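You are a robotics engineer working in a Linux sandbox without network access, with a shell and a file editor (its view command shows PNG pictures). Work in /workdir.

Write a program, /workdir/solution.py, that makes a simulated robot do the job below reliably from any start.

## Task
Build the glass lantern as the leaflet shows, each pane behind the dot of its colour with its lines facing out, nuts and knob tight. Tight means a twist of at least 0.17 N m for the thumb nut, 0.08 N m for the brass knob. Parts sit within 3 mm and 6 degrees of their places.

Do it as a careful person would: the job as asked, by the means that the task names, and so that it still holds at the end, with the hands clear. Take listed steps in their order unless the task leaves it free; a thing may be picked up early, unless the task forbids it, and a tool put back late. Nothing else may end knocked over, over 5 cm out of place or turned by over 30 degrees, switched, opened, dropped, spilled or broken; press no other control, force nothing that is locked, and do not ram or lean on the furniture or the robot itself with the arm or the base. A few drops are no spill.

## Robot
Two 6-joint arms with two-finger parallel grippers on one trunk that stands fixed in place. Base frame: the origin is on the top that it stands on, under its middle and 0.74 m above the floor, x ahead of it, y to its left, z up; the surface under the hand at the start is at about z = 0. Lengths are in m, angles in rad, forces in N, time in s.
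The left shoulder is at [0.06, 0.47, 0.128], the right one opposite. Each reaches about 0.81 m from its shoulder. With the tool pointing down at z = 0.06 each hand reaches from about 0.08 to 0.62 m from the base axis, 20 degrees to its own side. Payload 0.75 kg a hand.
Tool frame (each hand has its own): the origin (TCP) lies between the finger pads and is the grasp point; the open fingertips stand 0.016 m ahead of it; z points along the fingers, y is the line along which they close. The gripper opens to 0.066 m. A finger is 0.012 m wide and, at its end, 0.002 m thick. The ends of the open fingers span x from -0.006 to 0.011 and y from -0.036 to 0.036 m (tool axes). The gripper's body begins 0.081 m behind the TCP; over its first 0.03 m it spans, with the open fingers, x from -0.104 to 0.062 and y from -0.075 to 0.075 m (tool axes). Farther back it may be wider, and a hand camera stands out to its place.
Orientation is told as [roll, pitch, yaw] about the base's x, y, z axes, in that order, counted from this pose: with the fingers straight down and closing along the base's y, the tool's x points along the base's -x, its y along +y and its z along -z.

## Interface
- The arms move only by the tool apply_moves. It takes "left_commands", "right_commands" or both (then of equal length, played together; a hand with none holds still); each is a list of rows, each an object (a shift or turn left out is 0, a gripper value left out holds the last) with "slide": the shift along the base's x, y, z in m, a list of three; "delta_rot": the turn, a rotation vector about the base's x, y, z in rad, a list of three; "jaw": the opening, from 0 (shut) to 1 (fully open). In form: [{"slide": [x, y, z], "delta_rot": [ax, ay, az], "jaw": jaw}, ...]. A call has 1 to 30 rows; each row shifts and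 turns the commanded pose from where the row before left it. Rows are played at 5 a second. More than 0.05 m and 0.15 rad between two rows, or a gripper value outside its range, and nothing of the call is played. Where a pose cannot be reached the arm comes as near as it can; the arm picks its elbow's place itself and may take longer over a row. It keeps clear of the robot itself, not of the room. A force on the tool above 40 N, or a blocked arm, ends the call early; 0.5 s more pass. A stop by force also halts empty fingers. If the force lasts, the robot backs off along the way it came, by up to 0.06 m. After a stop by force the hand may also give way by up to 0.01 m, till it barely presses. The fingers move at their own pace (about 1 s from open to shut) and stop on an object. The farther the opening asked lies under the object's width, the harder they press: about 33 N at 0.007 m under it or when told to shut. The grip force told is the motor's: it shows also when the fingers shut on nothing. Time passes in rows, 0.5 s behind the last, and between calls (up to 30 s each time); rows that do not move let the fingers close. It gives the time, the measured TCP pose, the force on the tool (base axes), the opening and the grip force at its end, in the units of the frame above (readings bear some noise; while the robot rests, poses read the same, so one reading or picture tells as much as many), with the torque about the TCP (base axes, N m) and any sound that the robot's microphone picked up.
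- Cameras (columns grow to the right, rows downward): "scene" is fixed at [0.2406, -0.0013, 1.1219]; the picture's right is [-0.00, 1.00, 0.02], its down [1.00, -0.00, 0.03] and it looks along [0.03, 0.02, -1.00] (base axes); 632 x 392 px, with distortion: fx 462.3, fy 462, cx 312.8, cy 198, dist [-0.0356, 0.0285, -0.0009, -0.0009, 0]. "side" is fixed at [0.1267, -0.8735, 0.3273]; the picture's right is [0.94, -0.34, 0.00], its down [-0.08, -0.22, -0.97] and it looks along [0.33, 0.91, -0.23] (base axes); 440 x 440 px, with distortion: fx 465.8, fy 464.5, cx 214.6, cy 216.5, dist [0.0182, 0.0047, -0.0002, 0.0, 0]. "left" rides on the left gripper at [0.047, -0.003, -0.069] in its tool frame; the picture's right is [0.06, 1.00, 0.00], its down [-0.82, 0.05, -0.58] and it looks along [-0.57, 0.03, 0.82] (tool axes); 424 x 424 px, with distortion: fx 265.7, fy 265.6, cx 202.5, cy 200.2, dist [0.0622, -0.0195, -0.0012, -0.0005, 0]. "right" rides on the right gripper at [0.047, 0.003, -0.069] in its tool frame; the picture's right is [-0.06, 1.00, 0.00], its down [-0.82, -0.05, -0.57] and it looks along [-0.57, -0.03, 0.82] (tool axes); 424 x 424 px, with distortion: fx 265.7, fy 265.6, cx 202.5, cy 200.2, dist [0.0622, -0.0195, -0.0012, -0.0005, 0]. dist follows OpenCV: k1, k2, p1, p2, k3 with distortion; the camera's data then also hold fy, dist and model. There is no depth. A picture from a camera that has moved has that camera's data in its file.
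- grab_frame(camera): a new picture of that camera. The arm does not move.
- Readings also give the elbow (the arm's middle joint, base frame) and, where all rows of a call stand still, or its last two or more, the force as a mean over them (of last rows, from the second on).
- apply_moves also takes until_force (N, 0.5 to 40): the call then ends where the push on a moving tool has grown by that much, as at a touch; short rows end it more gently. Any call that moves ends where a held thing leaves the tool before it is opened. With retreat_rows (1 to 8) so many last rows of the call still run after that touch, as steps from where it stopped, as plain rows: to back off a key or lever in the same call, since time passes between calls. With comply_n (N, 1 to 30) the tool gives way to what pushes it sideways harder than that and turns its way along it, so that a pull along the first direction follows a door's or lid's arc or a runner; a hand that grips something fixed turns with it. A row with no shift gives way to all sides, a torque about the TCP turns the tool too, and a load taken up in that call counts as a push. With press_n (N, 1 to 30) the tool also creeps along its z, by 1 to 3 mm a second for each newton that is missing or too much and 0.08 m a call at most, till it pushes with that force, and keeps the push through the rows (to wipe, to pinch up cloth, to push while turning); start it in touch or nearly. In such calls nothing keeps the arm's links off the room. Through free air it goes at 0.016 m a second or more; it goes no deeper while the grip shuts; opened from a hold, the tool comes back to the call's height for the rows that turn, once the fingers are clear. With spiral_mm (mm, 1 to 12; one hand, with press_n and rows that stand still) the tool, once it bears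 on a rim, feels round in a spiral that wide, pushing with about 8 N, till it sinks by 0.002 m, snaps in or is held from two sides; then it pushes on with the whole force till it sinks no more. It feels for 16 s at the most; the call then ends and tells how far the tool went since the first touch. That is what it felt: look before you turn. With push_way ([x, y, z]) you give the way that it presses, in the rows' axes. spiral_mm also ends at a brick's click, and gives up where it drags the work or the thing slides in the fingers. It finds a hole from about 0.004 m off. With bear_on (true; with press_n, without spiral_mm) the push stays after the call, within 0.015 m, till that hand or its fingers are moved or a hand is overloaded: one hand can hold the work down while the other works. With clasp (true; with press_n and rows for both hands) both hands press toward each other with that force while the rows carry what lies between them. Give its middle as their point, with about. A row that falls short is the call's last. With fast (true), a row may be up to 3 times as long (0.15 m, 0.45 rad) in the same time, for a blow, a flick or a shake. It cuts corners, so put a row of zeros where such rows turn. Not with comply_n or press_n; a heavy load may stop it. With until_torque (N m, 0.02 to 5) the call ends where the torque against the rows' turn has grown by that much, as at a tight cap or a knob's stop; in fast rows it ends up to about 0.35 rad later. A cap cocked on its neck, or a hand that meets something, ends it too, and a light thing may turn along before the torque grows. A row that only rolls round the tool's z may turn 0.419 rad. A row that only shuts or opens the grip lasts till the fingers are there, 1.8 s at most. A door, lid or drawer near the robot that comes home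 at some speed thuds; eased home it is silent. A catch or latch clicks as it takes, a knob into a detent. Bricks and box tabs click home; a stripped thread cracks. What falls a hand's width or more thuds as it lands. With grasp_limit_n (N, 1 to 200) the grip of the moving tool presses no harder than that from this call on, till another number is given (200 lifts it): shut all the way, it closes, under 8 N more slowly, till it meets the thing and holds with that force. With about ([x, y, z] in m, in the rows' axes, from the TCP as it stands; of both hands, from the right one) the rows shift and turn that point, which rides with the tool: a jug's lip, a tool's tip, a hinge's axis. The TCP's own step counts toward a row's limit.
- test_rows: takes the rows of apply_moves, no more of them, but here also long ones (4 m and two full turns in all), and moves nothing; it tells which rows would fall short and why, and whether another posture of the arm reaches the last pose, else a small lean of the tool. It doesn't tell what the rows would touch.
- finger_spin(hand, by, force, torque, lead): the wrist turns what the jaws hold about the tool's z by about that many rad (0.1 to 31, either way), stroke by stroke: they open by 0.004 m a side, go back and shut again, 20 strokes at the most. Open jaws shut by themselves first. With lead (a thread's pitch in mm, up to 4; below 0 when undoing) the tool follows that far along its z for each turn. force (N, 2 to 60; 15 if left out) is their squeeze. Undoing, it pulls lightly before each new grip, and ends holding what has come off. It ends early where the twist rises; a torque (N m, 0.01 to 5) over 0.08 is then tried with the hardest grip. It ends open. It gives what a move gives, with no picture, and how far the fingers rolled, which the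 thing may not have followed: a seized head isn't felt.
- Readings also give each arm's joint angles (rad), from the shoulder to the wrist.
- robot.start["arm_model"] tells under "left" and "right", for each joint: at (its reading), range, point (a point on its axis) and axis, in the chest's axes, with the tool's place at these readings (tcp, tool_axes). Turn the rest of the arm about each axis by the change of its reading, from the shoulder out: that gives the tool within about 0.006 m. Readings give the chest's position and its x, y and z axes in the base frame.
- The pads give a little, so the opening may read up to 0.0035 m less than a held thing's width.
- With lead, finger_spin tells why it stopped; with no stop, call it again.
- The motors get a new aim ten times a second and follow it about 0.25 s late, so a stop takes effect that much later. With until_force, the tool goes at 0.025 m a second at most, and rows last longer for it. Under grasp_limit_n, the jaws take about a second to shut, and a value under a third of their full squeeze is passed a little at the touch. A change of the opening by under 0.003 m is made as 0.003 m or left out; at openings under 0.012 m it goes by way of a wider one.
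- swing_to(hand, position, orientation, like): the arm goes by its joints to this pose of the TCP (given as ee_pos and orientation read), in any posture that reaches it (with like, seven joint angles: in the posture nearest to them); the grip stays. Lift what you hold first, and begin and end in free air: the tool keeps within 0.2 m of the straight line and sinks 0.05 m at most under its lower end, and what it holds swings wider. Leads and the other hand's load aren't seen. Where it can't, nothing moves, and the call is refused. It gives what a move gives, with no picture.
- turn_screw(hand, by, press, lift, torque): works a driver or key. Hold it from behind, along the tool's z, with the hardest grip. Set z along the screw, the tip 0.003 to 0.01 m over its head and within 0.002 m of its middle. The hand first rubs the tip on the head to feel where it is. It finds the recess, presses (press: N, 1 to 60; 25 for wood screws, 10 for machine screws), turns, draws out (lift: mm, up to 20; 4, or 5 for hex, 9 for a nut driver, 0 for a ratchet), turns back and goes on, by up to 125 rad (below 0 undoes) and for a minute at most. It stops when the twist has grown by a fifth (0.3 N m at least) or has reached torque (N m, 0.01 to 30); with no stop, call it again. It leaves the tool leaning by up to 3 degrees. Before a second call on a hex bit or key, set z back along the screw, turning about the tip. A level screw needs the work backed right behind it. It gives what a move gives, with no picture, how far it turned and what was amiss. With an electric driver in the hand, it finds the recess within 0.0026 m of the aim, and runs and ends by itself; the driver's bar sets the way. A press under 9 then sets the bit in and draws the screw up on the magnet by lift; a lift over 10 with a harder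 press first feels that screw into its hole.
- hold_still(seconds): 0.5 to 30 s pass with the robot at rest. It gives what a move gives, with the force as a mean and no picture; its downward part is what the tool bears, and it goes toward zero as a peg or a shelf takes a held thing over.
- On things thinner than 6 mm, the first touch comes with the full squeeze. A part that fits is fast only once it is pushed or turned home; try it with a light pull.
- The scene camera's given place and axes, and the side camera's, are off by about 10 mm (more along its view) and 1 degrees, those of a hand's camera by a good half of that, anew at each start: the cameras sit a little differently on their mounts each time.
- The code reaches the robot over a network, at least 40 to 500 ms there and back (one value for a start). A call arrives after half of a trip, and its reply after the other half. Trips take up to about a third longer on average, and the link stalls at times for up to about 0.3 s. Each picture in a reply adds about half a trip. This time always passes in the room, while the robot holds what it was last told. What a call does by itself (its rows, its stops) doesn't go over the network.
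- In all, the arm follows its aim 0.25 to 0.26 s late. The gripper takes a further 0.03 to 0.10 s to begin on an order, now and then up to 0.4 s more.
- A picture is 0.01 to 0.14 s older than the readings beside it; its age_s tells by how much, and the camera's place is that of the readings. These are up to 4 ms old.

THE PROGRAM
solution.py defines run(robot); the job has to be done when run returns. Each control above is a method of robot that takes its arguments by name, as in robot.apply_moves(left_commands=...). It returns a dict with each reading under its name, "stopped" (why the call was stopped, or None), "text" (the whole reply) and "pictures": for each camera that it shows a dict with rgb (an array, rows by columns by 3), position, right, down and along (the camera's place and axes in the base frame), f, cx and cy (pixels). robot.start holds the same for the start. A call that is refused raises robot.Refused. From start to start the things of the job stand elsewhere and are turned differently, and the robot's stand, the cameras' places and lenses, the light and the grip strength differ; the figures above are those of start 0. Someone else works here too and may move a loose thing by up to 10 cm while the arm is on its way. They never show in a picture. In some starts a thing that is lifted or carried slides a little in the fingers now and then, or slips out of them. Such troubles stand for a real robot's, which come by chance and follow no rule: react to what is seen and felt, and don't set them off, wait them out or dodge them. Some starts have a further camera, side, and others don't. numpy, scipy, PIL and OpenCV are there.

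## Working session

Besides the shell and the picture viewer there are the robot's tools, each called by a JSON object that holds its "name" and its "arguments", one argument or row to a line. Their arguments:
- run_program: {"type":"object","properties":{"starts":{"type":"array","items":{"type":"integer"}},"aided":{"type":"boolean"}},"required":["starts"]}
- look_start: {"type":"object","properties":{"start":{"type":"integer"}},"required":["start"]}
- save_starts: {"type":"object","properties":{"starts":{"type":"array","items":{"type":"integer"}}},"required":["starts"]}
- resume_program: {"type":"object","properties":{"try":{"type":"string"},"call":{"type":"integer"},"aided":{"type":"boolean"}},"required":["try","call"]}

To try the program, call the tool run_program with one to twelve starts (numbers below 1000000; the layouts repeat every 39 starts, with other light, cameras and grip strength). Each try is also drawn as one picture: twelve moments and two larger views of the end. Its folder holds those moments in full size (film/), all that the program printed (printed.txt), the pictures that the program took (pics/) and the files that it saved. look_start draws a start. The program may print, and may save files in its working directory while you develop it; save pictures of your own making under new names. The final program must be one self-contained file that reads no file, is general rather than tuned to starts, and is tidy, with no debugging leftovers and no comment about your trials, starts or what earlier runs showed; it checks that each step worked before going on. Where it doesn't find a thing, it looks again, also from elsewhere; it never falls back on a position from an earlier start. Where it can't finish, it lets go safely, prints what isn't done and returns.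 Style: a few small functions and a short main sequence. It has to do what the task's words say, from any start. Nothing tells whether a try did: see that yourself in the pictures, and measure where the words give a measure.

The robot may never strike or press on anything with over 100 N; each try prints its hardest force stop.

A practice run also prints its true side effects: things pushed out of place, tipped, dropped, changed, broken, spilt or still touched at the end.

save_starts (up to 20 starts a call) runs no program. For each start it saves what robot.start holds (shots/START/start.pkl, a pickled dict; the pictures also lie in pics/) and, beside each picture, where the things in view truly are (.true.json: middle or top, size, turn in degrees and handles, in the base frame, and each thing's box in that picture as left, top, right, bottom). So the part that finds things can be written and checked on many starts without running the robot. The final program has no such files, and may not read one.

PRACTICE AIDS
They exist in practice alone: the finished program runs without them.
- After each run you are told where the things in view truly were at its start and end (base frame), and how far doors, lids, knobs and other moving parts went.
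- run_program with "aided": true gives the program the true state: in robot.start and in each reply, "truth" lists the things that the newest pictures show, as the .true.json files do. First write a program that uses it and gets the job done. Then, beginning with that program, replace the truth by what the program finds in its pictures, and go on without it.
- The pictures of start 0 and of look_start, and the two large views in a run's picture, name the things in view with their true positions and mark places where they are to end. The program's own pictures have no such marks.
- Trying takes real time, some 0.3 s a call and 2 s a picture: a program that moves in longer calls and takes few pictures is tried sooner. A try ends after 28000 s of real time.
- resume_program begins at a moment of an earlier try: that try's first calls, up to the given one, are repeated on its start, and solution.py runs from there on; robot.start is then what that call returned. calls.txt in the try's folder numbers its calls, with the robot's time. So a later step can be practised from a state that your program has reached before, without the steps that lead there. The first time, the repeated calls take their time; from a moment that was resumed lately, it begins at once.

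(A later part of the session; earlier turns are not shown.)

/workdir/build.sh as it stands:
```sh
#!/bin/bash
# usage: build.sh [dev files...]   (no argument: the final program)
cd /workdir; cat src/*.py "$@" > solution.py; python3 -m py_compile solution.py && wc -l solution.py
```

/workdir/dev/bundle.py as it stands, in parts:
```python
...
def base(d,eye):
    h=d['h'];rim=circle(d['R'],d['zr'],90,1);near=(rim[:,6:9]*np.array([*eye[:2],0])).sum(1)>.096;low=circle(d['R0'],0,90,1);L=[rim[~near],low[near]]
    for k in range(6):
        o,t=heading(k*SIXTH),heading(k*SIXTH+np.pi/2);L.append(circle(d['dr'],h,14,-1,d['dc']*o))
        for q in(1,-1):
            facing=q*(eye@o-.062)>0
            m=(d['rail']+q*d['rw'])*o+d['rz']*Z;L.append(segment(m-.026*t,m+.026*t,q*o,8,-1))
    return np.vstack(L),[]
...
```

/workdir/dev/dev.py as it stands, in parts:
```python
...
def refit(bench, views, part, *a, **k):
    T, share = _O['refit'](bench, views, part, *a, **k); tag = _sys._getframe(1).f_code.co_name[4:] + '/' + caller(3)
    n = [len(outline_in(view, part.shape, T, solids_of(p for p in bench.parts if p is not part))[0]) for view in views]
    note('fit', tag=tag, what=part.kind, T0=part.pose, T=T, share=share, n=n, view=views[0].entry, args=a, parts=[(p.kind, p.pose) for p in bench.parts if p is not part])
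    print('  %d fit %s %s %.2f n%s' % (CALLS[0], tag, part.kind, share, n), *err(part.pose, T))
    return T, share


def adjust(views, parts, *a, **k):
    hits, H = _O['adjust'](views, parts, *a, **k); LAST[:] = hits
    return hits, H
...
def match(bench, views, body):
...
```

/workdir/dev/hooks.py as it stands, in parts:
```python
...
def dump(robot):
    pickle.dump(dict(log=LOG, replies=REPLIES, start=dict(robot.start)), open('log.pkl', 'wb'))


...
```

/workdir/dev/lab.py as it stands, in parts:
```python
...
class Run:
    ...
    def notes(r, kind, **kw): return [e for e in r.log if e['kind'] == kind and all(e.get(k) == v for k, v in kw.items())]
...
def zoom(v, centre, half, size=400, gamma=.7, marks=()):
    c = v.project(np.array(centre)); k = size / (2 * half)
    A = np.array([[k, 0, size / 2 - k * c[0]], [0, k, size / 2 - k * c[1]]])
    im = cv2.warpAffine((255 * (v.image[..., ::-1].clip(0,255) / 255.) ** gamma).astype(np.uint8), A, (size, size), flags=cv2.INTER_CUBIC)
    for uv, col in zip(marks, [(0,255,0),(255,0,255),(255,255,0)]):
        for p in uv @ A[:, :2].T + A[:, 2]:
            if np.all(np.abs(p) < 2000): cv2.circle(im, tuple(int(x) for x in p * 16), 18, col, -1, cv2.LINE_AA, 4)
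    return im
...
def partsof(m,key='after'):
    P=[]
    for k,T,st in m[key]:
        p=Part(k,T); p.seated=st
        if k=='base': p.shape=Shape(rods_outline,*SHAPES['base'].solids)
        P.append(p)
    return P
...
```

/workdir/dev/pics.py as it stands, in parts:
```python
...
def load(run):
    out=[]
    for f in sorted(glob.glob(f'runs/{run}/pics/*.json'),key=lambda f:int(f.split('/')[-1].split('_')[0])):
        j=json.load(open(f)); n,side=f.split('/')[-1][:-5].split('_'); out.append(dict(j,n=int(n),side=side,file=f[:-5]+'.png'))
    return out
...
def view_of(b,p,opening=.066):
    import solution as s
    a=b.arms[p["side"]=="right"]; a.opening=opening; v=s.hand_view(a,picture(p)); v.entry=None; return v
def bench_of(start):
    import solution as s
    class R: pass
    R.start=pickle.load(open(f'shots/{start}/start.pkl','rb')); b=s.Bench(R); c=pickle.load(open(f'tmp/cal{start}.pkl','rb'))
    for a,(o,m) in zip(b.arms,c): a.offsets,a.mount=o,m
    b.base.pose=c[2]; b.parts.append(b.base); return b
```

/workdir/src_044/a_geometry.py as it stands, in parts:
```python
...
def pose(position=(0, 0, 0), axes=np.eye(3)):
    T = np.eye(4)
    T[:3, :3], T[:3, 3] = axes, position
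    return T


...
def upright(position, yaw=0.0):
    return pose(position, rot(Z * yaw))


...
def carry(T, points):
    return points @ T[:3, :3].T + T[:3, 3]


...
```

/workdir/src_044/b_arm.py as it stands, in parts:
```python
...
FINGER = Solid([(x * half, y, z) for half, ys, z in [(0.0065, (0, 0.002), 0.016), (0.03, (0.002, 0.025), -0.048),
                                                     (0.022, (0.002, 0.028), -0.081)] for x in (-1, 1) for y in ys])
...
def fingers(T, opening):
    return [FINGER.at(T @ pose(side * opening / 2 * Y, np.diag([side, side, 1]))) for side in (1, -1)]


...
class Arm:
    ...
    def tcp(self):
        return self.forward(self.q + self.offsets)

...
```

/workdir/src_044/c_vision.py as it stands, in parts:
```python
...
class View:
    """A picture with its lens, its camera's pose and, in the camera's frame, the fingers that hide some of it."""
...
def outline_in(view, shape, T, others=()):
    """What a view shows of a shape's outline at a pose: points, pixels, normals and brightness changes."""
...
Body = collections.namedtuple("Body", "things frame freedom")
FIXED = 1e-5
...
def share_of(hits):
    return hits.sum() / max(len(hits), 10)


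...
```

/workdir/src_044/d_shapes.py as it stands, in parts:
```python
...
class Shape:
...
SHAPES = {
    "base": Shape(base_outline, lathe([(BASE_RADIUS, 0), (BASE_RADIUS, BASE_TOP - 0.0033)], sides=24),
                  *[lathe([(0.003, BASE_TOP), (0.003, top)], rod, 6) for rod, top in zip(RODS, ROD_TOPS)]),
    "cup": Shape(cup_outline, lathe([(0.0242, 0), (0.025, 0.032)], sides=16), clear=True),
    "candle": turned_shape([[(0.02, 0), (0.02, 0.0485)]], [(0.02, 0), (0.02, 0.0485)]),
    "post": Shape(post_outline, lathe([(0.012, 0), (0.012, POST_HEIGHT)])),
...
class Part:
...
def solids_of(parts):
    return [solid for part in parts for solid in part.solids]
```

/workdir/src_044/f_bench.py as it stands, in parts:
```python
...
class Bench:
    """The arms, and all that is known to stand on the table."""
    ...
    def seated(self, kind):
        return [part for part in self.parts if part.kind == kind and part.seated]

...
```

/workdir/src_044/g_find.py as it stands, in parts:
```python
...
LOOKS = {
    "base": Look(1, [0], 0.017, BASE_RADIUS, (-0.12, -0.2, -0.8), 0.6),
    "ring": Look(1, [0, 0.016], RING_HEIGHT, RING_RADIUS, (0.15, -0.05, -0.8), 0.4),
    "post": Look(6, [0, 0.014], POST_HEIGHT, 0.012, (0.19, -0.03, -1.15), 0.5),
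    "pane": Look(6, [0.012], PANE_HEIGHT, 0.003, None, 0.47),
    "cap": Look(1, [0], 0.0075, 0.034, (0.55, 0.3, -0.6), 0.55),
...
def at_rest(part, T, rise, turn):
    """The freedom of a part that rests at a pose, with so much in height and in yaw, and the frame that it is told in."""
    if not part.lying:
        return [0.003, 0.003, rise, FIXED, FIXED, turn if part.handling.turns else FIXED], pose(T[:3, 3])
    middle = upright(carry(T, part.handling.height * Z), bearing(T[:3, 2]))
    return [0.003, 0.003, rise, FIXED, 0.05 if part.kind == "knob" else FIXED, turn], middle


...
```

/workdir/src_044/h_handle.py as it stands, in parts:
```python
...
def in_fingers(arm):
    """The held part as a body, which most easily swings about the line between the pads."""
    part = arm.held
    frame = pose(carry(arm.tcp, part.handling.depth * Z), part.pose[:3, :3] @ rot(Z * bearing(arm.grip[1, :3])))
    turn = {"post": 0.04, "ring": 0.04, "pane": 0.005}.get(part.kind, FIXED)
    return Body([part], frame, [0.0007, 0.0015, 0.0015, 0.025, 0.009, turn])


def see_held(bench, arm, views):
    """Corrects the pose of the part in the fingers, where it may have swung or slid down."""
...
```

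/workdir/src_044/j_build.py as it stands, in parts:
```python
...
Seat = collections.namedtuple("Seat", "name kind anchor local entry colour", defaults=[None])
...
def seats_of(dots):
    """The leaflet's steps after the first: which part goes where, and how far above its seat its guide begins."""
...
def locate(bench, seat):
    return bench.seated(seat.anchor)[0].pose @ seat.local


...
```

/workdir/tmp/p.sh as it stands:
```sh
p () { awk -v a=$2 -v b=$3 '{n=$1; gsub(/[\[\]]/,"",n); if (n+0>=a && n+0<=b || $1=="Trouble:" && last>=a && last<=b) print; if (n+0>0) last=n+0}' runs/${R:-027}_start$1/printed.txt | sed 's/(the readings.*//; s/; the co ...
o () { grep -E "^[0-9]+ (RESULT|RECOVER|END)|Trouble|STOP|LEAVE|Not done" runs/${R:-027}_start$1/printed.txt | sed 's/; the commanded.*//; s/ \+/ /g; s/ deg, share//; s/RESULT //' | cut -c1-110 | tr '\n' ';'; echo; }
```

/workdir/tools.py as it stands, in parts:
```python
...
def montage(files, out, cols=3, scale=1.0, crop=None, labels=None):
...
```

```bash
cd /workdir; cat >> dev/pics.py <<'E'
def staged(start,upto):
    """bench with all seats before the named one filled"""
    import solution as s
    b=bench_of(start); b.dots=pickle.load(open(f'tmp/cal{start}.pkl','rb'))[3]
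    b.base.shape=s.Shape(s.rods_outline,*s.SHAPES['base'].solids)
    for seat in s.seats_of(b.dots):
        p=s.Part(seat.kind,s.locate(b,seat),seat.colour); p.seat=seat; b.parts.append(p)
        if seat.name==upto: return b,p
        p.seated=True
def both(b,arm,own,side,opening):
    import solution as s
    o=view_of(b,own,opening); w=view_of(b,side); w.pose=b.mismatch@w.pose
    w.blinds+=s.fingers(s.inv(w.pose)@arm.tcp,opening); return [o,w]
E
cat > tmp/a.py <<'E'
from dev.pics import *
from dev.lab import *
P={p['n']:p for p in load('044_start237')}
b,k=staged(237,'knob'); arm=b.arms[1]
v=view_of(b,P[1600],.047); k.pose=upright([*arm.tcp[:2,3],0]); k.pose,sh=refit(b,[v],k,*at_rest(k,k.pose,.003,.1),[.004]*3,[k.pose])
arm.held=k; arm.grip=inv(arm.tcp)@k.pose; arm.grip[1,3]=0; print(arm.grip)
ims=[];labs=[]
for n in (1606,1609,1612,1615,1618,1621):
    V=both(b,arm,P[n],P[n+1],.0235); g0=arm.grip
    sh=match(b,V,in_fingers(arm))
    if sh<.72:
        see_held(b,arm,V); match(b,V,in_fingers(arm))
    arm.grip=inv(arm.tcp)@k.pose; print(n,'grip',arm.grip[:3,3]*1e3,arm.grip[:3,2])
    for v in V:
        U=[outline_in(v,p.shape,p.pose,solids_of(q for q in b.parts if q is not p))[1] for p in (k,b.seated('cap')[0])]
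        ims.append(zoom(v,carry(k.pose,.005*Z),.04*265/norm(v.pose[:3,3]-k.pose[:3,3]),380,marks=U)); labs.append(n)
montage(ims,'tmp/m.png',4,labels=labs)
E
time ./py tmp/a.py
```

```text
Traceback (most recent call last):
  File "/workdir/tmp/a.py", line 5, in <module>
    v=view_of(b,P[1600],.047); k.pose=upright([*arm.tcp[:2,3],0]); k.pose,sh=refit(b,[v],k,*at_rest(k,k.pose,.003,.1),[.004]*3,[k.pose])
                                                                             ~~~~~^^^^^^^^^^^^^^^^^^^^^^^^^^^^^^^^^^^^^^^^^^^^^^^^^^^^^^
  File "/workdir/solution.py", line 2241, in refit
    T, share = _O['refit'](bench, views, part, *a, **k); tag = _sys._getframe(1).f_code.co_name[4:] + '/' + caller(3)
                                                                                                            ~~~~~~^^^
  File "/workdir/solution.py", line 2235, in caller
    f = _sys._getframe(n)
ValueError: call stack is not deep enough

real	0m0.724s
user	0m0.796s
sys	0m0.055s
```

View /workdir/tmp/m.png

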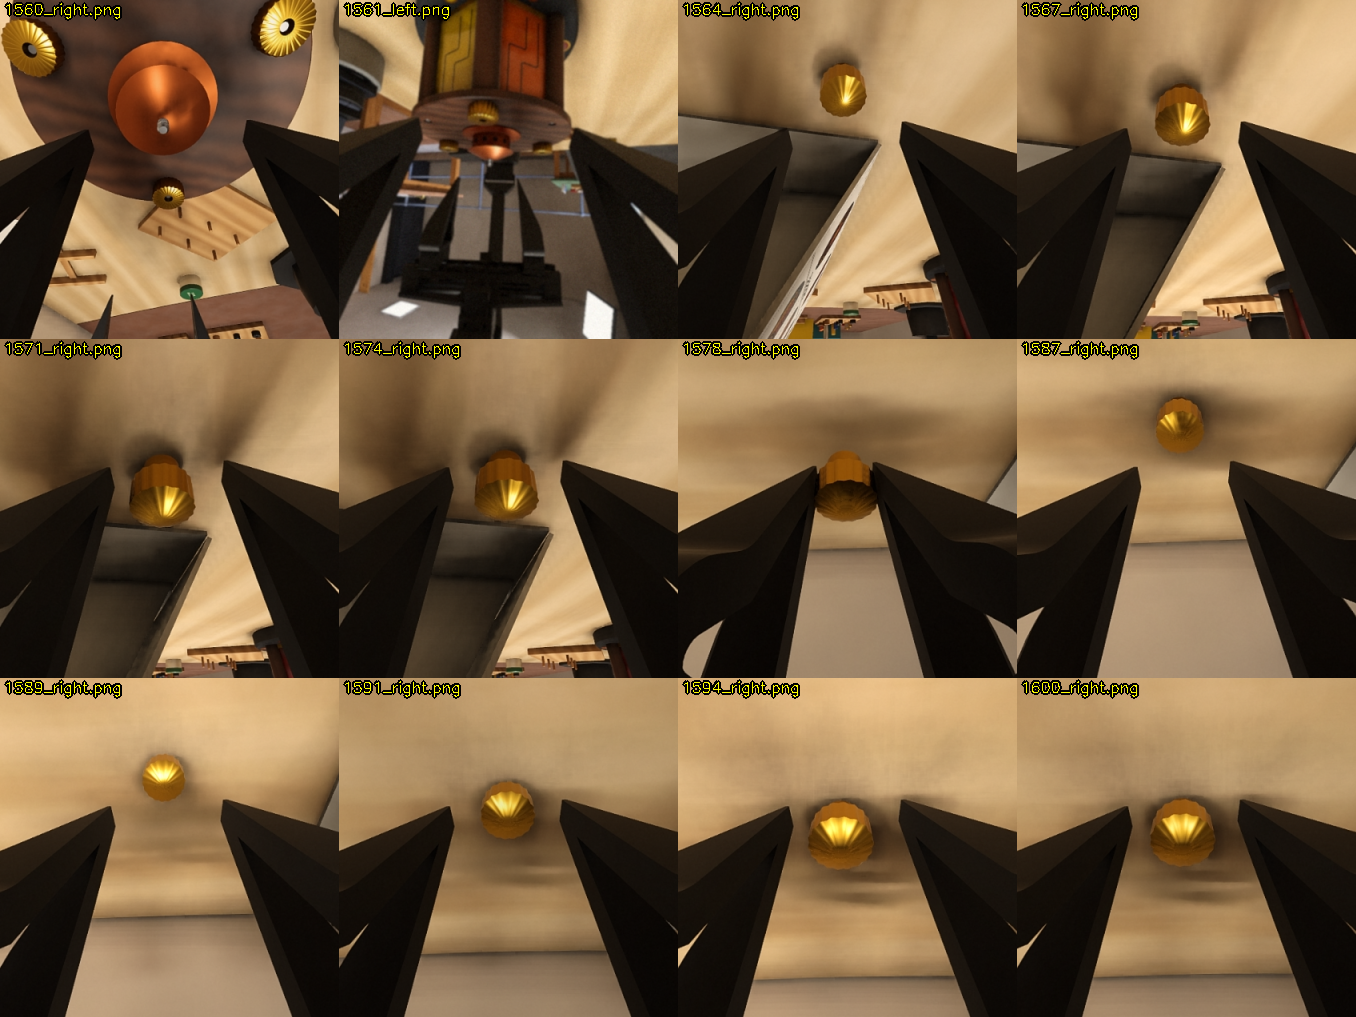

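```bash
cd /workdir; ./build.sh; sed -i 's/s\._O\[.spot_base.\]/s.spot_base/' dev/pics.py; sed -i 's/^    if sh<.72:/    print(n,"share %.2f"%sh)\n    if sh<.72:/; s/see_held(b,arm,V); match(b,V,in_fingers(arm))/see_held(b,arm,V); print("  again %.2f"%match(b,V,in_fingers(arm)))/' tmp/a.py; time ./py tmp/a.py
```

```text
2155 solution.py
[[-1.      0.0003  0.0018  0.0001]
 [ 0.0003  1.      0.0014  0.    ]
 [-0.0018  0.0014 -1.      0.0249]
 [ 0.      0.      0.      1.    ]]
1606 share 0.73
1606 grip [-0.1399 -0.1116 25.5331] [-0.0047  0.0043 -1.    ]
1609 share 0.52
  again 0.55
1609 grip [-0.5325 -0.1055 26.7242] [-0.0177  0.012  -0.9998]
1612 share 0.61
  again 0.65
1612 grip [ 0.0587  0.0751 26.0601] [-0.0368  0.0088 -0.9993]
1615 share 0.53
  again 0.54
1615 grip [-0.025   0.0282 26.2932] [-0.0366  0.0109 -0.9993]
1618 share 0.52
  again 0.53
1618 grip [-0.2507  0.0895 26.8105] [-0.0379  0.0084 -0.9992]
1621 share 0.59
  again 0.70
1621 grip [-3.0129  0.0886 23.4576] [ 0.2457  0.0081 -0.9693]
real	0m7.875s
user	0m7.714s
sys	0m0.153s
```

View /workdir/tmp/m.png

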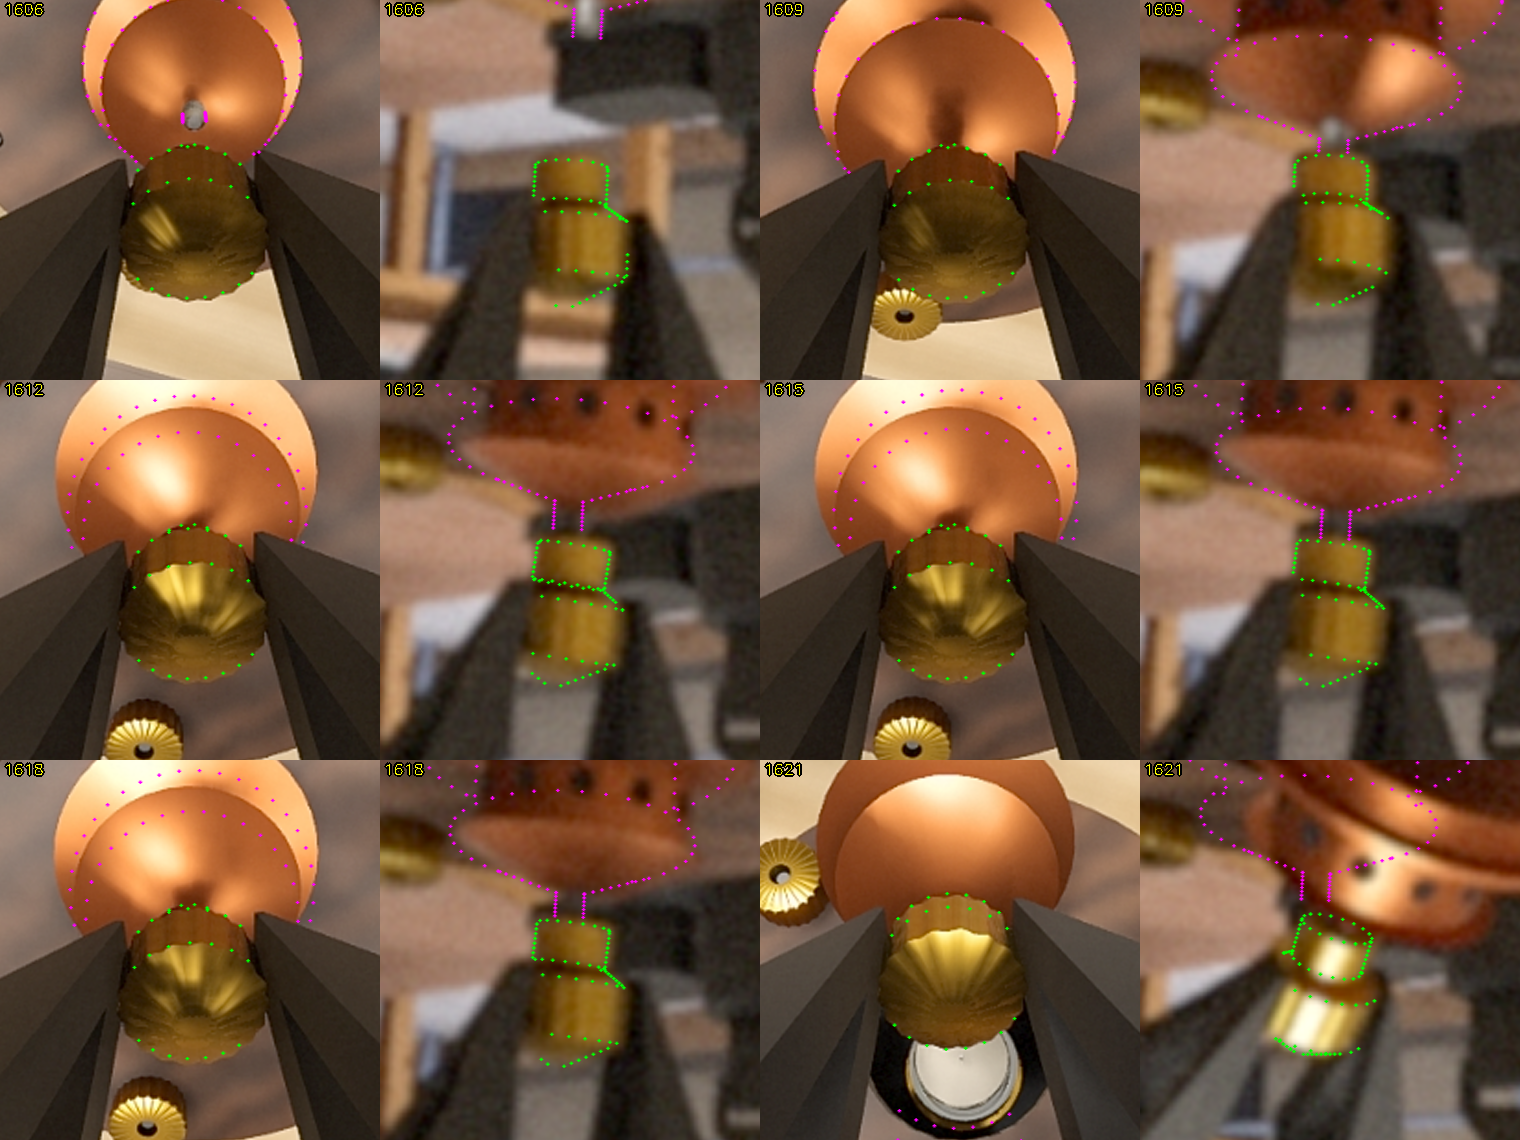

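```bash
cd /workdir; ls runs | grep -E "^0(3[3-9]|4)" | tr '\n' ' '; echo; ls -la runs/0{35,39,40}*/log.pkl | wc -l; grep -h "fit held" runs/0{30,32,35,39,40}_start*/printed.txt | wc -l; grep "fit held" runs/0{29,30,32,35,39,40}_start*/printed.txt | sed 's/runs.//; s/.printed.txt://' | awk '{m=0; for(i=NF-5;i<=NF-3;i++){v=$i<0?-$i:$i; if(v>m)m=v}; r=0; for(i=NF-2;i<=NF-1;i++){v=$i<0?-$i:$i; if(v>r)r=v}; if(m>3.0||r>3.5) print}' | cut -c1-150
```

```text
033_start0 034_start22 034_start24 034_start7 035_start122 035_start123 035_start126 035_start127 035_start133 035_start134 035_start137 035_start145 035_start154 035_start160 036_start200 036_start201 036_start202 036_start203 036_start204 036_start205 036_start206 036_start207 036_start208 036_start209 038_start200 038_start201 038_start24 038_start7 039_start210 039_start211 039_start212 039_start213 039_start214 039_start215 039_start216 039_start217 039_start218 039_start219 040_start220 040_start221 040_start222 040_start223 040_start224 040_start225 040_start226 040_start227 040_start228 040_start229 041_start114 041_start225 041_start227 041_start7 042_start225 042_start24 043_start225 043_start24 044_start230 044_start231 044_start232 044_start233 044_start234 044_start235 044_start236 044_start237 044_start238 044_start239 
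29
897
029_start86  820 fit held/start_thread nut 0.67 n[35, 18] 0.2 0.4 7.3 2.2 -1.9 0.1
029_start89  491 fit held/line_up pane 0.67 n[50, 64] 2.6 -4.2 -1.2 -2.5 -1.4 -0.0
029_start89  828 fit held/start_thread nut 0.69 n[35, 13] -0.6 -0.3 4.4 2.1 2.3 0.0
029_start90  1255 fit held/set_down nut 0.59 n[50] 6.3 0.4 -5.0 0.2 -14.6 -0.1
029_start91  416 fit held/hover post 0.73 n[110, 45] 0.6 4.3 -13.7 0.8 0.0 -1.9
029_start91  863 fit held/lower ring 0.63 n[90, 187] 0.1 -1.1 1.3 4.3 -0.7 -0.1
029_start91  875 fit held/lower ring 0.45 n[91, 194] 2.8 1.6 3.2 8.5 -2.4 1.4
029_start92  801 fit held/start_thread nut 0.67 n[34, 14] 0.0 -0.2 4.5 -1.8 2.4 -0.1
029_start92  1386 fit held/start_thread nut 0.70 n[34, 24] -0.8 -2.7 3.3 0.2 -0.1 -0.0
029_start93  943 fit held/set_down nut 0.61 n[44] -2.6 0.7 -4.0 1.7 6.0 0.0
029_start96  1600 fit held/set_down nut 0.08 n[11] -3.5 -0.2 5.7 0.0 -0.0 -0.0
029_start97  436 fit held/hover post 0.78 n[111, 65] 3.2 -3.1 -18.1 -1.5 -2.0 -4.4
029_start97  842 fit held/hover nut 0.73 n[33, 35] -0.3 -0.8 0.3 -6.5 3.7 0.0
030_start101  1127 fit held/set_down nut 0.64 n[35] 0.9 -0.2 3.9 -1.4 -5.4 -0.0
030_start107  1120 fit held/line_up pane 0.69 n[19, 57] -1.5 3.3 0.0 2.6 1.4 0.0
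030_start108  956 fit held/hover pane 0.52 n[50, 48] 0.4 -0.7 9.6 0.8 1.1 -0.1
030_start108  1057 fit held/lower ring 0.43 n[82, 211] -0.3 0.1 3.5 4.6 7.2 0.0
030_start108  1060 fit held/lower ring 0.36 n[81, 207] -2.4 0.2 3.3 5.1 8.0 -0.3
030_start108  1388 fit held/start_thread nut 0.57 n[35, 18] -0.0 -1.3 6.7 -4.9 -0.6 0.2
030_start110  799 fit held/hover nut 0.72 n[38, 37] -0.5 -0.9 1.1 -4.0 2.3 0.0
030_start111  893 fit held/hover pane 0.63 n[40, 63] -0.3 -0.4 4.4 -0.1 0.1 -0.1
030_start111  1095 fit held/start_thread nut 0.50 n[35, 11] -0.1 0.3 7.3 -1.6 -1.4 0.0
030_start111  1469 fit held/set_down nut 0.49 n[49] -4.1 0.9 -1.9 3.3 11.7 -0.0
030_start99  704 fit held/hover pane 0.74 n[42, 65] 0.6 -0.9 -6.2 -0.8 -0.7 0.1
032_start112  903 fit held/line_up pane 0.57 n[37, 59] -0.0 -0.1 7.1 0.1 -0.2 0.1
032_start112  1431 fit held/start_thread nut 0.52 n[35, 19] -0.0 1.5 4.9 4.5 -0.5 -0.1
032_start113  336 fit held/hover post 0.45 n[118, 60] 4.5 0.6 -23.7 0.2 -2.5 -0.6
032_start113  618 fit held/hover pane 0.68 n[43, 62] 0.5 0.0 -6.4 0.1 -0.0 -0.1
032_start113  633 fit held/line_up pane 0.62 n[41, 61] 3.4 -0.5 1.0 -0.2 -2.0 -0.1
032_start113  948 fit held/hover nut 0.71 n[34, 27] -0.3 -0.7 0.5 -7.5 3.7 0.0
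032_start113  958 fit held/start_thread nut 0.52 n[35, 32] -0.1 0.5 7.1 -2.2 2.0 0.1
032_start113  1189 fit held/start_thread nut 0.66 n[34, 18] -0.0 0.3 4.3 0.8 -0.0 -0.0
032_start114  598 fit held/hover pane 0.68 n[23, 61] 4.2 -4.2 1.2 -2.7 -2.9 -0.4
032_start114  658 fit held/hover pane 0.74 n[34, 46] 1.2 0.2 4.2 0.6 -1.6 -0.1
032_start114  878 fit held/start_thread nut 0.70 n[35, 19] -0.5 1.3 4.6 0.1 0.2 0.0
032_start114  1290 fit held/start_thread nut 0.67 n[34, 15] -0.5 0.9 8.0 5.7 6.2 0.0
032_start116  801 fit held/hover pane 0.77 n[37, 66] -1.0 -0.9 3.3 -0.4 0.6 -0.1
032_start116  1621 fit held/hover knob 0.65 n[27, 45] -1.5 -0.8 -3.7 -0.6 1.1 0.0
032_start118  684 fit held/hover pane 0.65 n[60, 66] 0.2 -2.2 -27.2 -1.4 -0.3 -0.1
032_start118  1294 fit held/set_down nut 0.55 n[35] 1.3 0.2 4.3 -1.9 -7.7 0.0
032_start119  456 fit held/hover post 0.51 n[90, 31] 5.1 -4.4 0.7 -3.4 -3.2 0.8
032_start119  613 fit held/hover pane 0.49 n[27, 61] 18.2 -14.1 5.0 -8.2 -10.7 -0.8
032_start119  670 fit held/hover pane 0.81 n[53, 53] 0.5 -1.5 -6.4 -1.0 -0.3 0.1
035_start122  352 fit held/hover post 0.64 n[114, 47] 0.1 0.2 -5.8 -0.2 0.1 4.1
035_start123  689 fit held/hover pane 0.76 n[48, 61] 0.2 -0.4 4.0 0.0 -0.0 -0.2
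035_start123  728 fit held/hover pane 0.71 n[45, 48] -0.8 0.3 4.7 0.4 1.1 0.0
035_start137  826 fit held/hover pane 0.69 n[61, 69] -0.0 -0.3 -24.3 0.5 -0.2 -0.2
035_start154  558 fit held/line_up pane 0.69 n[40, 62] 0.1 -0.5 5.0 -0.3 -0.0 0.2
035_start160  654 fit held/hover pane 0.63 n[58, 63] -0.9 -3.3 -0.0 -1.7 0.5 -0.0
035_start160  811 fit held/hover pane 0.55 n[66, 67] -0.1 -1.3 -25.5 -0.4 -0.3 -0.1
035_start160  1256 fit held/set_down nut 0.63 n[53] 1.0 -0.2 -1.9 -1.3 -4.7 0.0
039_start215  653 fit held/line_up pane 0.73 n[38, 56] 1.1 -0.4 -24.5 -0.4 -0.5 0.0
039_start215  716 fit held/hover pane 0.73 n[42, 49] -1.3 -0.1 -7.1 -0.3 1.4 -0.1
039_start216  705 fit held/line_up pane 0.70 n[51, 49] -0.0 0.5 -28.0 0.2 0.3 0.2
039_start216  809 fit held/hover nut 0.69 n[35, 40] -0.3 -0.6 0.3 -5.2 3.0 0.0
039_start216  1520 fit held/hover knob 0.63 n[22, 63] -3.1 -0.3 -1.8 -3.0 6.0 -0.0
039_start218  329 fit held/hover post 0.54 n[117, 54] -1.9 0.2 -16.6 -0.2 1.5 -0.6
039_start218  360 fit held/hover post 0.44 n[113, 66] 1.2 -0.8 -24.1 -0.8 -1.3 1.5
039_start218  508 fit held/hover pane 0.57 n[57, 64] 0.1 -0.4 -6.9 -0.8 0.3 -0.3
040_start220  638 fit held/hover pane 0.78 n[55, 50] 0.8 0.2 -20.8 0.0 -0.7 0.0
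040_start220  703 fit held/hover pane 0.73 n[59, 53] 0.4 0.2 -20.5 0.4 -0.2 -0.2
040_start220  1052 fit held/line_up nut 0.55 n[36, 35] -0.1 -0.8 0.2 -6.8 2.1 -0.0
040_start221  775 fit held/hover pane 0.66 n[62, 68] 0.3 -0.2 -20.9 -0.2 0.0 -0.5
040_start222  546 fit held/line_up pane 0.62 n[49, 61] 1.3 -3.8 2.5 -2.8 -0.7 0.1
040_start222  1063 fit held/hover nut 0.70 n[36, 44] -0.3 -0.6 0.3 -7.1 3.4 0.1
040_start223  437 fit held/hover post 0.84 n[108, 67] 0.5 -0.8 -6.8 -0.6 -0.6 -1.5
040_start224  683 fit held/hover pane 0.77 n[56, 61] -0.1 -0.1 3.7 1.3 -0.4 0.1
040_start225  1607 fit held/start_thread knob 0.58 n[21, 7] -5.3 4.8 9.8 23.1 25.0 6.0
040_start225  1618 fit held/set_down knob 0.66 n[37] -1.1 0.0 -2.4 4.1 1.1 -0.1
040_start226  846 fit held/hover nut 0.72 n[34, 39] -0.2 -0.1 -0.1 -6.6 2.9 0.0
040_start229  605 fit held/line_up pane 0.71 n[28, 50] -0.0 0.1 4.6 0.1 0.1 -0.0
040_start229  1615 fit held/set_down knob 0.72 n[22] -1.6 2.5 0.4 6.4 3.6 -0.0
```

```bash
cd /workdir; cat > tmp/a.py <<'E'
from dev.pics import *
from dev.lab import *
L=load('044_start232'); P={p['n']:p for p in L}
print([(p['n'],p['side'][0]) for p in L if 860<p['n']<960])
for n in (876,879,885,886): print(n,P[n]['position'],P[n]['along']) if n in P else 0
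montage([p['file'] for p in L if 870<=p['n']<=895],'tmp/m.png',4,scale=.9)
E
./py tmp/a.py; cat runs/044_start232/printed.txt
```

```text
[(862, 'r'), (863, 'l'), (867, 'r'), (871, 'r'), (873, 'r'), (876, 'r'), (879, 'r'), (885, 'r'), (886, 'l'), (888, 'r'), (889, 'l'), (891, 'r'), (892, 'l'), (894, 'r'), (895, 'l'), (897, 'r'), (898, 'l'), (900, 'r'), (901, 'l'), (903, 'r'), (904, 'l'), (906, 'r'), (907, 'l'), (910, 'r'), (911, 'l'), (913, 'r'), (914, 'l'), (916, 'r'), (917, 'l'), (919, 'r'), (920, 'l'), (926, 'r'), (927, 'l'), (929, 'r'), (930, 'l'), (932, 'r'), (933, 'l'), (935, 'r'), (936, 'l'), (938, 'r'), (939, 'l'), (941, 'r'), (942, 'l'), (944, 'r'), (945, 'l'), (948, 'r'), (949, 'l'), (951, 'r'), (952, 'l'), (954, 'r'), (955, 'l'), (957, 'r'), (958, 'l')]
876 [0.288, -0.2343, 0.1883] [0.3412, -0.3808, -0.8594]
879 [0.2859, -0.2355, 0.1676] [0.3494, -0.3693, -0.8612]
885 [0.2673, -0.1252, 0.3072] [-0.6139, 0.1862, -0.767]
886 [0.2104, 0.1166, 0.1937] [0.0634, -0.981, -0.1831]
Trouble: the candle is no longer as it was seen
```

View /workdir/tmp/m.png

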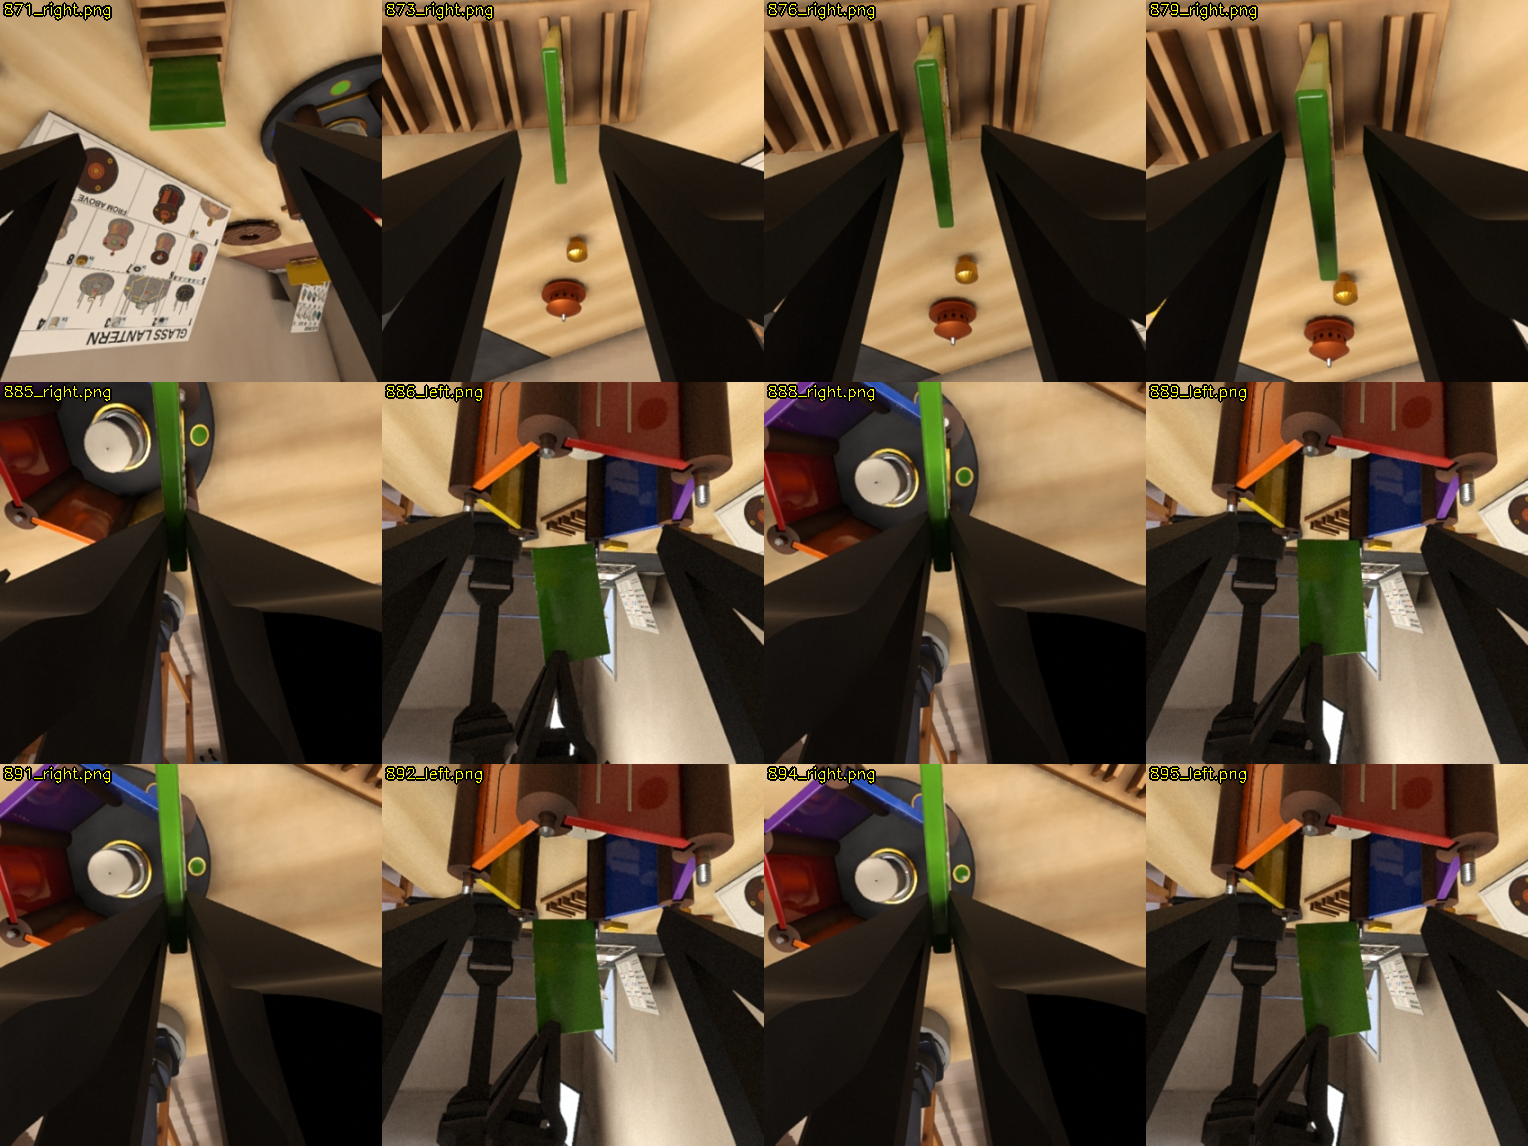

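```bash
cd /workdir; . tmp/p.sh; export R=039; W=120 p 215 645 660; echo; W=120 p 216 697 710; R=032; echo; W=120 p 119 606 640; ls -la runs/0{35,39,40}*/replies.pkl | awk '{s+=$5} END {print s/1e6, NR}'; df -h . | tail -1
```

```text
 647 M line_up 0.64/105 L 0.82/1038 off -0.9 0.2 103.6 0.3 tilt 0.8 -0.8 | part 0.4 -0.1 -0.5
 647 held/line_up pane 0.64 n[41, 64] 0.2 -0.1 -1.4 0 -0.1 0
 647 M line_up 0.62/101 L 0.81/1034 off -0.7 0.3 102.0 0.3 tilt 0.8 -0.8 | part 0 0 -0.2
 650 M line_up 0.62/105 L 0.82/1046 off -0.6 0.6 103.1 0.1 tilt 0.6 -0.5 | part -0.3 0.1 -0.8
 650 held/line_up pane 0.62 n[41, 64] 0 0 -0.1 0 0 0
 650 M line_up 0.63/105 L 0.82/1047 off -0.6 0.6 102.0 0.2 tilt 0.6 -0.5 | part 0.1 0 -1.0
 653 M line_up 0.61/106 L 0.81/1049 off -0.6 0.5 101.7 0 tilt 0.9 -0.2 | part -0.7 -0.5 -2.9
 653 held/line_up pane 0.73 n[38, 56] 1.1 -0.4 -24.5 -0.4 -0.5 0
 653 M line_up 0.84/94 L 0.82/1055 off 0.7 0.9 77.2 0.1 tilt 0.4 -0.9 | part 0.2 -0.2 0
 656 M line_up 0.86/118 L 0.81/1134 off 0.3 1.1 105.5 0.1 tilt 3.4 -1.1 | part 0.4 0.8 -1.5
 659 M line_up 0.86/119 L 0.81/1140 off 1.9 1.4 102.8 0 tilt 2.9 -1.6 | part 0.3 0.1 0.2

 697 grip pane opening 0.0053 off -0.6 -0.3 0.7 
 700 WATCH left d 0.226 dip 0.30 skew -1.00 along 0.01 lean 0.91 (9.2s)
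 702 M hover 0.56/105 L 0.81/871 off -2.3 0.4 128.8 0.6 tilt -1.8 -0.9 | part 2.4 -3.2 0.5
 702 held/hover pane 0.55 n[58, 49] 0 -0.3 0 -0.1 0 0.3
 702 M hover 0.58/107 L 0.81/864 off -2.2 0.6 127.3 1.1 tilt -1.9 -0.8 | part -0.2 0.1 -1.5
 705 M line_up 0.59/108 L 0.82/829 off -0.7 0.7 106.0 0.2 tilt 0.1 -0.3 | part 0 0.2 -1.1
 705 held/line_up pane 0.70 n[51, 49] 0 0.5 -28.0 0.2 0.3 0.2
 705 M line_up 0.77/102 L 0.83/797 off 0.1 0.4 77.8 0.6 tilt 0.5 0.2 | part -0.3 0.2 -0.2
 708 M line_up 0.81/120 L 0.84/907 off 1.0 -0.1 105.6 -0.2 tilt 0.6 0.5 | part -1.1 0.6 -2.0

 608 M lower 0.54/89 L 0.77/883 off -1.1 0.5 104.1 0 tilt 2.4 -0.4 | part 0.1 0.9 0
 611 WATCH left d 0.201 dip 0.30 skew 0.00 along -0.88 lean 0.77 (3.4s)
 613 M hover 0.50/101 L 0.78/933 off -1.6 -2.4 133.0 0 tilt 3.3 -1.4 | part 0.1 -0.2 -0.3
 613 held/hover pane 0.49 n[27, 61] 18.2 -14.1 5.0 -8.2 -10.7 -0.8
 613 M hover 0.58/88 L 0.77/968 off 21.1 -2.9 137.8 -0.7 tilt -4.8 -12.0 | part -0.3 0.2 0
 616 M line_up 0.49/86 L 0.81/738 off 0.8 -1.2 105.6 -0.1 tilt 0.3 0.5 | part -0.7 0.6 -0.1
 616 held/line_up pane 0.49 n[27, 59] 0 0.1 0 0 0 0.1
 616 M line_up 0.50/86 L 0.81/738 off 0.5 -1.2 105.5 0.2 tilt 0.4 0.6 | part -0.1 0.1 0.1
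 619 M line_up 0.51/85 L 0.80/745 off -0.5 -0.2 106.6 -0.1 tilt 0.1 0.6 | part -0.7 0.5 0.1
 619 held/line_up pane 0.52 n[26, 59] 0.1 0 0 0 0 0.1
 619 M line_up 0.53/85 L 0.80/743 off -0.7 -0.2 106.6 0.1 tilt 0.2 0.7 | part -0.2 0.2 0.1
 619 LINED probe [0. 0.] off [-0.71 -0.2 5.21] turn 0.1 tilt [0.2 0.7] [15. 25.8 10.8]
 622 M lower 0.55/78 L 0.80/713 off 0.2 0.1 99.7 -0.3 tilt 0.5 0.1 | part 0.3 0 0.2
 625 M line_up 0.53/84 L 0.81/726 off -2.5 1.6 104.2 0.4 tilt 1.4 0.9 | part -1.3 1.8 0.2
 625 held/line_up pane 0.53 n[25, 58] -0.1 0.1 0 0.1 0.1 0
 625 M line_up 0.53/84 L 0.82/726 off -2.8 1.6 104.2 0.5 tilt 1.5 1.0 | part -0.1 0.1 0.1
 628 M line_up 0.46/85 L 0.81/740 off 0.6 1.0 104.9 0.2 tilt -0.9 -0.4 | part 0.8 -1.3 -0.5
 628 held/line_up pane 0.49 n[25, 60] 0.2 -0.3 -0.1 -0.2 -0.1 0.1
 628 M line_up 0.49/84 L 0.81/742 off 1.0 0.8 105.0 0.3 tilt -1.2 -0.5 | part 0 0 0
 631 M line_up 0.54/83 L 0.80/739 off -0.4 -0.4 104.6 -0.4 tilt 0.2 0.4 | part 0 -0.1 -0.6
 631 held/line_up pane 0.55 n[25, 58] 0 0 0 0 0 -0.1
 631 M line_up 0.54/83 L 0.80/740 off -0.4 -0.4 104.7 -0.5 tilt 0.2 0.4 | part 0 0 0
 634 M line_up 0.50/87 L 0.81/749 off -1.8 2.1 106.8 0.3 tilt 1.0 0.3 | part -0.5 1.2 0.1
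 634 held/line_up pane 0.50 n[26, 61] 0 0.1 0 0.1 0 0
 634 M line_up 0.48/86 L 0.81/748 off -2.4 2.1 106.6 0.4 tilt 1.2 0.5 | part -0.3 0.2 0.1
 637 M line_up 0.53/86 L 0.81/735 off 0.2 0.2 104.0 0 tilt -0.1 0.4 | part -0.3 -0.5 -0.3
 637 held/line_up pane 0.48 n[26, 59] 0.2 -0.2 -0.1 -0.1 -0.1 0
 637 M line_up 0.52/85 L 0.81/734 off 0.3 0.2 104.0 -0.1 tilt -0.1 0.4 | part -0.2 0.1 0.1
 637 LINED probe [0. 1.] off [0.34 0.18 2.65] turn -0.1 tilt [-0.1 0.4] [14.8 28.4 9.9]
 640 M lower 0.53/76 L 0.77/704 off -1.3 1.1 98.4 -0.2 tilt 1.5 0.5 | part -0.5 1.5 0.3
3233.92 20
/dev/vda        252G   18G   64G  23% /ls: cannot access 'runs/035*/replies.pkl': No such file or directory
```

```bash
cd /workdir; cat > dev/mkset.py <<'E'
"""extracts the two-view looks of dev runs into small files per kind"""
from dev.lab import *
import os, collections
os.makedirs('tmp/set',exist_ok=True)
for d in sorted(glob.glob('runs/039_*')+glob.glob('runs/040_*')):
    r=Run(d[5:]); G=collections.OrderedDict()
    for m in r.notes('match'): G.setdefault(m['call'],[]).append(m)
    out=collections.defaultdict(list)
    for call,ms in G.items():
        a,z=ms[0],ms[-1]
        if a['what'] not in('pane','knob') and a['tag'] not in('hover','start_thread') and not (a['what']=='nut' and a['tag']=='line_up'): continue
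        if a['what']=='knob' and a['tag']=='close_in': continue
        out[a['what']].append(dict(run=d[5:],call=call,tag=a['tag'],name=a['name'],index=a['index'],before=a['before'],after=z['after'],W0=a['W0'],poses=z['poses'],blinds=a['blinds'],
            seat=z['seat'],entry=a['entry'],tcp=a['views'][0]['tcp'],opening=a['views'][0]['opening'],shares=[m['share'] for m in ms],
            pics=[list(r.replies[e['call']][2]['pictures'].values())[0] for e in a['views']]))
    for k,v in out.items(): pickle.dump(v,open('tmp/set/%s_%s.pkl'%(k,d[-3:]),'wb'))
    print(d,{k:len(v) for k,v in out.items()},flush=True)
E
cat > dev/looks.py <<'E'
from dev.lab import *
import types
def cases(kind,starts='*'):
    for f in sorted(glob.glob(f'tmp/set/{kind}_{starts}.pkl')): yield from pickle.load(open(f,'rb'))
def stage(c,key='before'):
    """bench, arm and views as they were before (or after) a look"""
    b=Bench.__new__(Bench); b.parts=partsof(c,key); b.base=next(p for p in b.parts if p.kind=='base'); b.mismatch=pose()
    part=b.parts[c['index']]; base_after=next(T for k,T,_ in c['after'] if k=='base')
    part.colour=c['name'].split()[0] if part.kind=='pane' else None
    part.seat=Seat(c['name'],part.kind,'base',inv(base_after)@c['seat'],c['entry'],part.colour)
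    for p in b.parts:
        if p.kind=='cap' and p is not part: p.seat=Seat('cap','cap','ring',pose(.0032*Z),.0048)
    V=[]
    for pic,P,B in zip(c['pics'],c['poses'] if key=='after' else [c['poses'][0],c['W0']],c['blinds']):
        v=View(dict(pic,rgb=cv2.imdecode(pic['rgb'],1))); v.pose=P
        for pl in B: f=copy.copy(FINGER); f.planes=pl; v.blinds.append(f)
        V.append(v)
    arm=types.SimpleNamespace(tcp=c['tcp'],held=part,grip=inv(c['tcp'])@part.pose,opening=c['opening'])
    s.both_views=lambda *a:V
    return b,arm,V
def per_view(b,V,part):
    o=solids_of(p for p in b.parts if p is not part)
    R=[]
    for v in V:
        h=adjust([v],[part],[Body([copy.copy(part)],part.pose,[FIXED]*6)],(2,),o)[0][0]; R.append((share_of(h),len(h)))
    return R
def show(b,V,part,half=.08,size=380,also=None):
    o=solids_of(q for q in b.parts if q is not part); c=carry(part.pose,LOOKS[part.kind].top/2*Z)
    return [zoom(v,c,min(212,half*265/norm(v.pose[:3,3]-c)),size,marks=[outline_in(v,part.shape,T,o)[1] for T in [part.pose]+([also] if also is not None else [])]) for v in V]
E
time ./py dev/mkset.py; du -sh tmp/set
```

```text
Traceback (most recent call last):
  File "/workdir/dev/mkset.py", line 2, in <module>
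    from dev.lab import *
  File "/workdir/dev/dev.py", line 5, in <module>
    _O = {k: globals()[k] for k in 'run snap refit line_up plan spot_base read_table roll tighten find_lantern lane_for install shift_part study_base see_seated leave recover close_in adjust post_watcher lines_on match'.split()}
             ~~~~~~~~~^^^
KeyError: 'run'

real	0m0.078s
user	0m0.049s
sys	0m0.008s
du: cannot access 'tmp/set': No such file or directory
```

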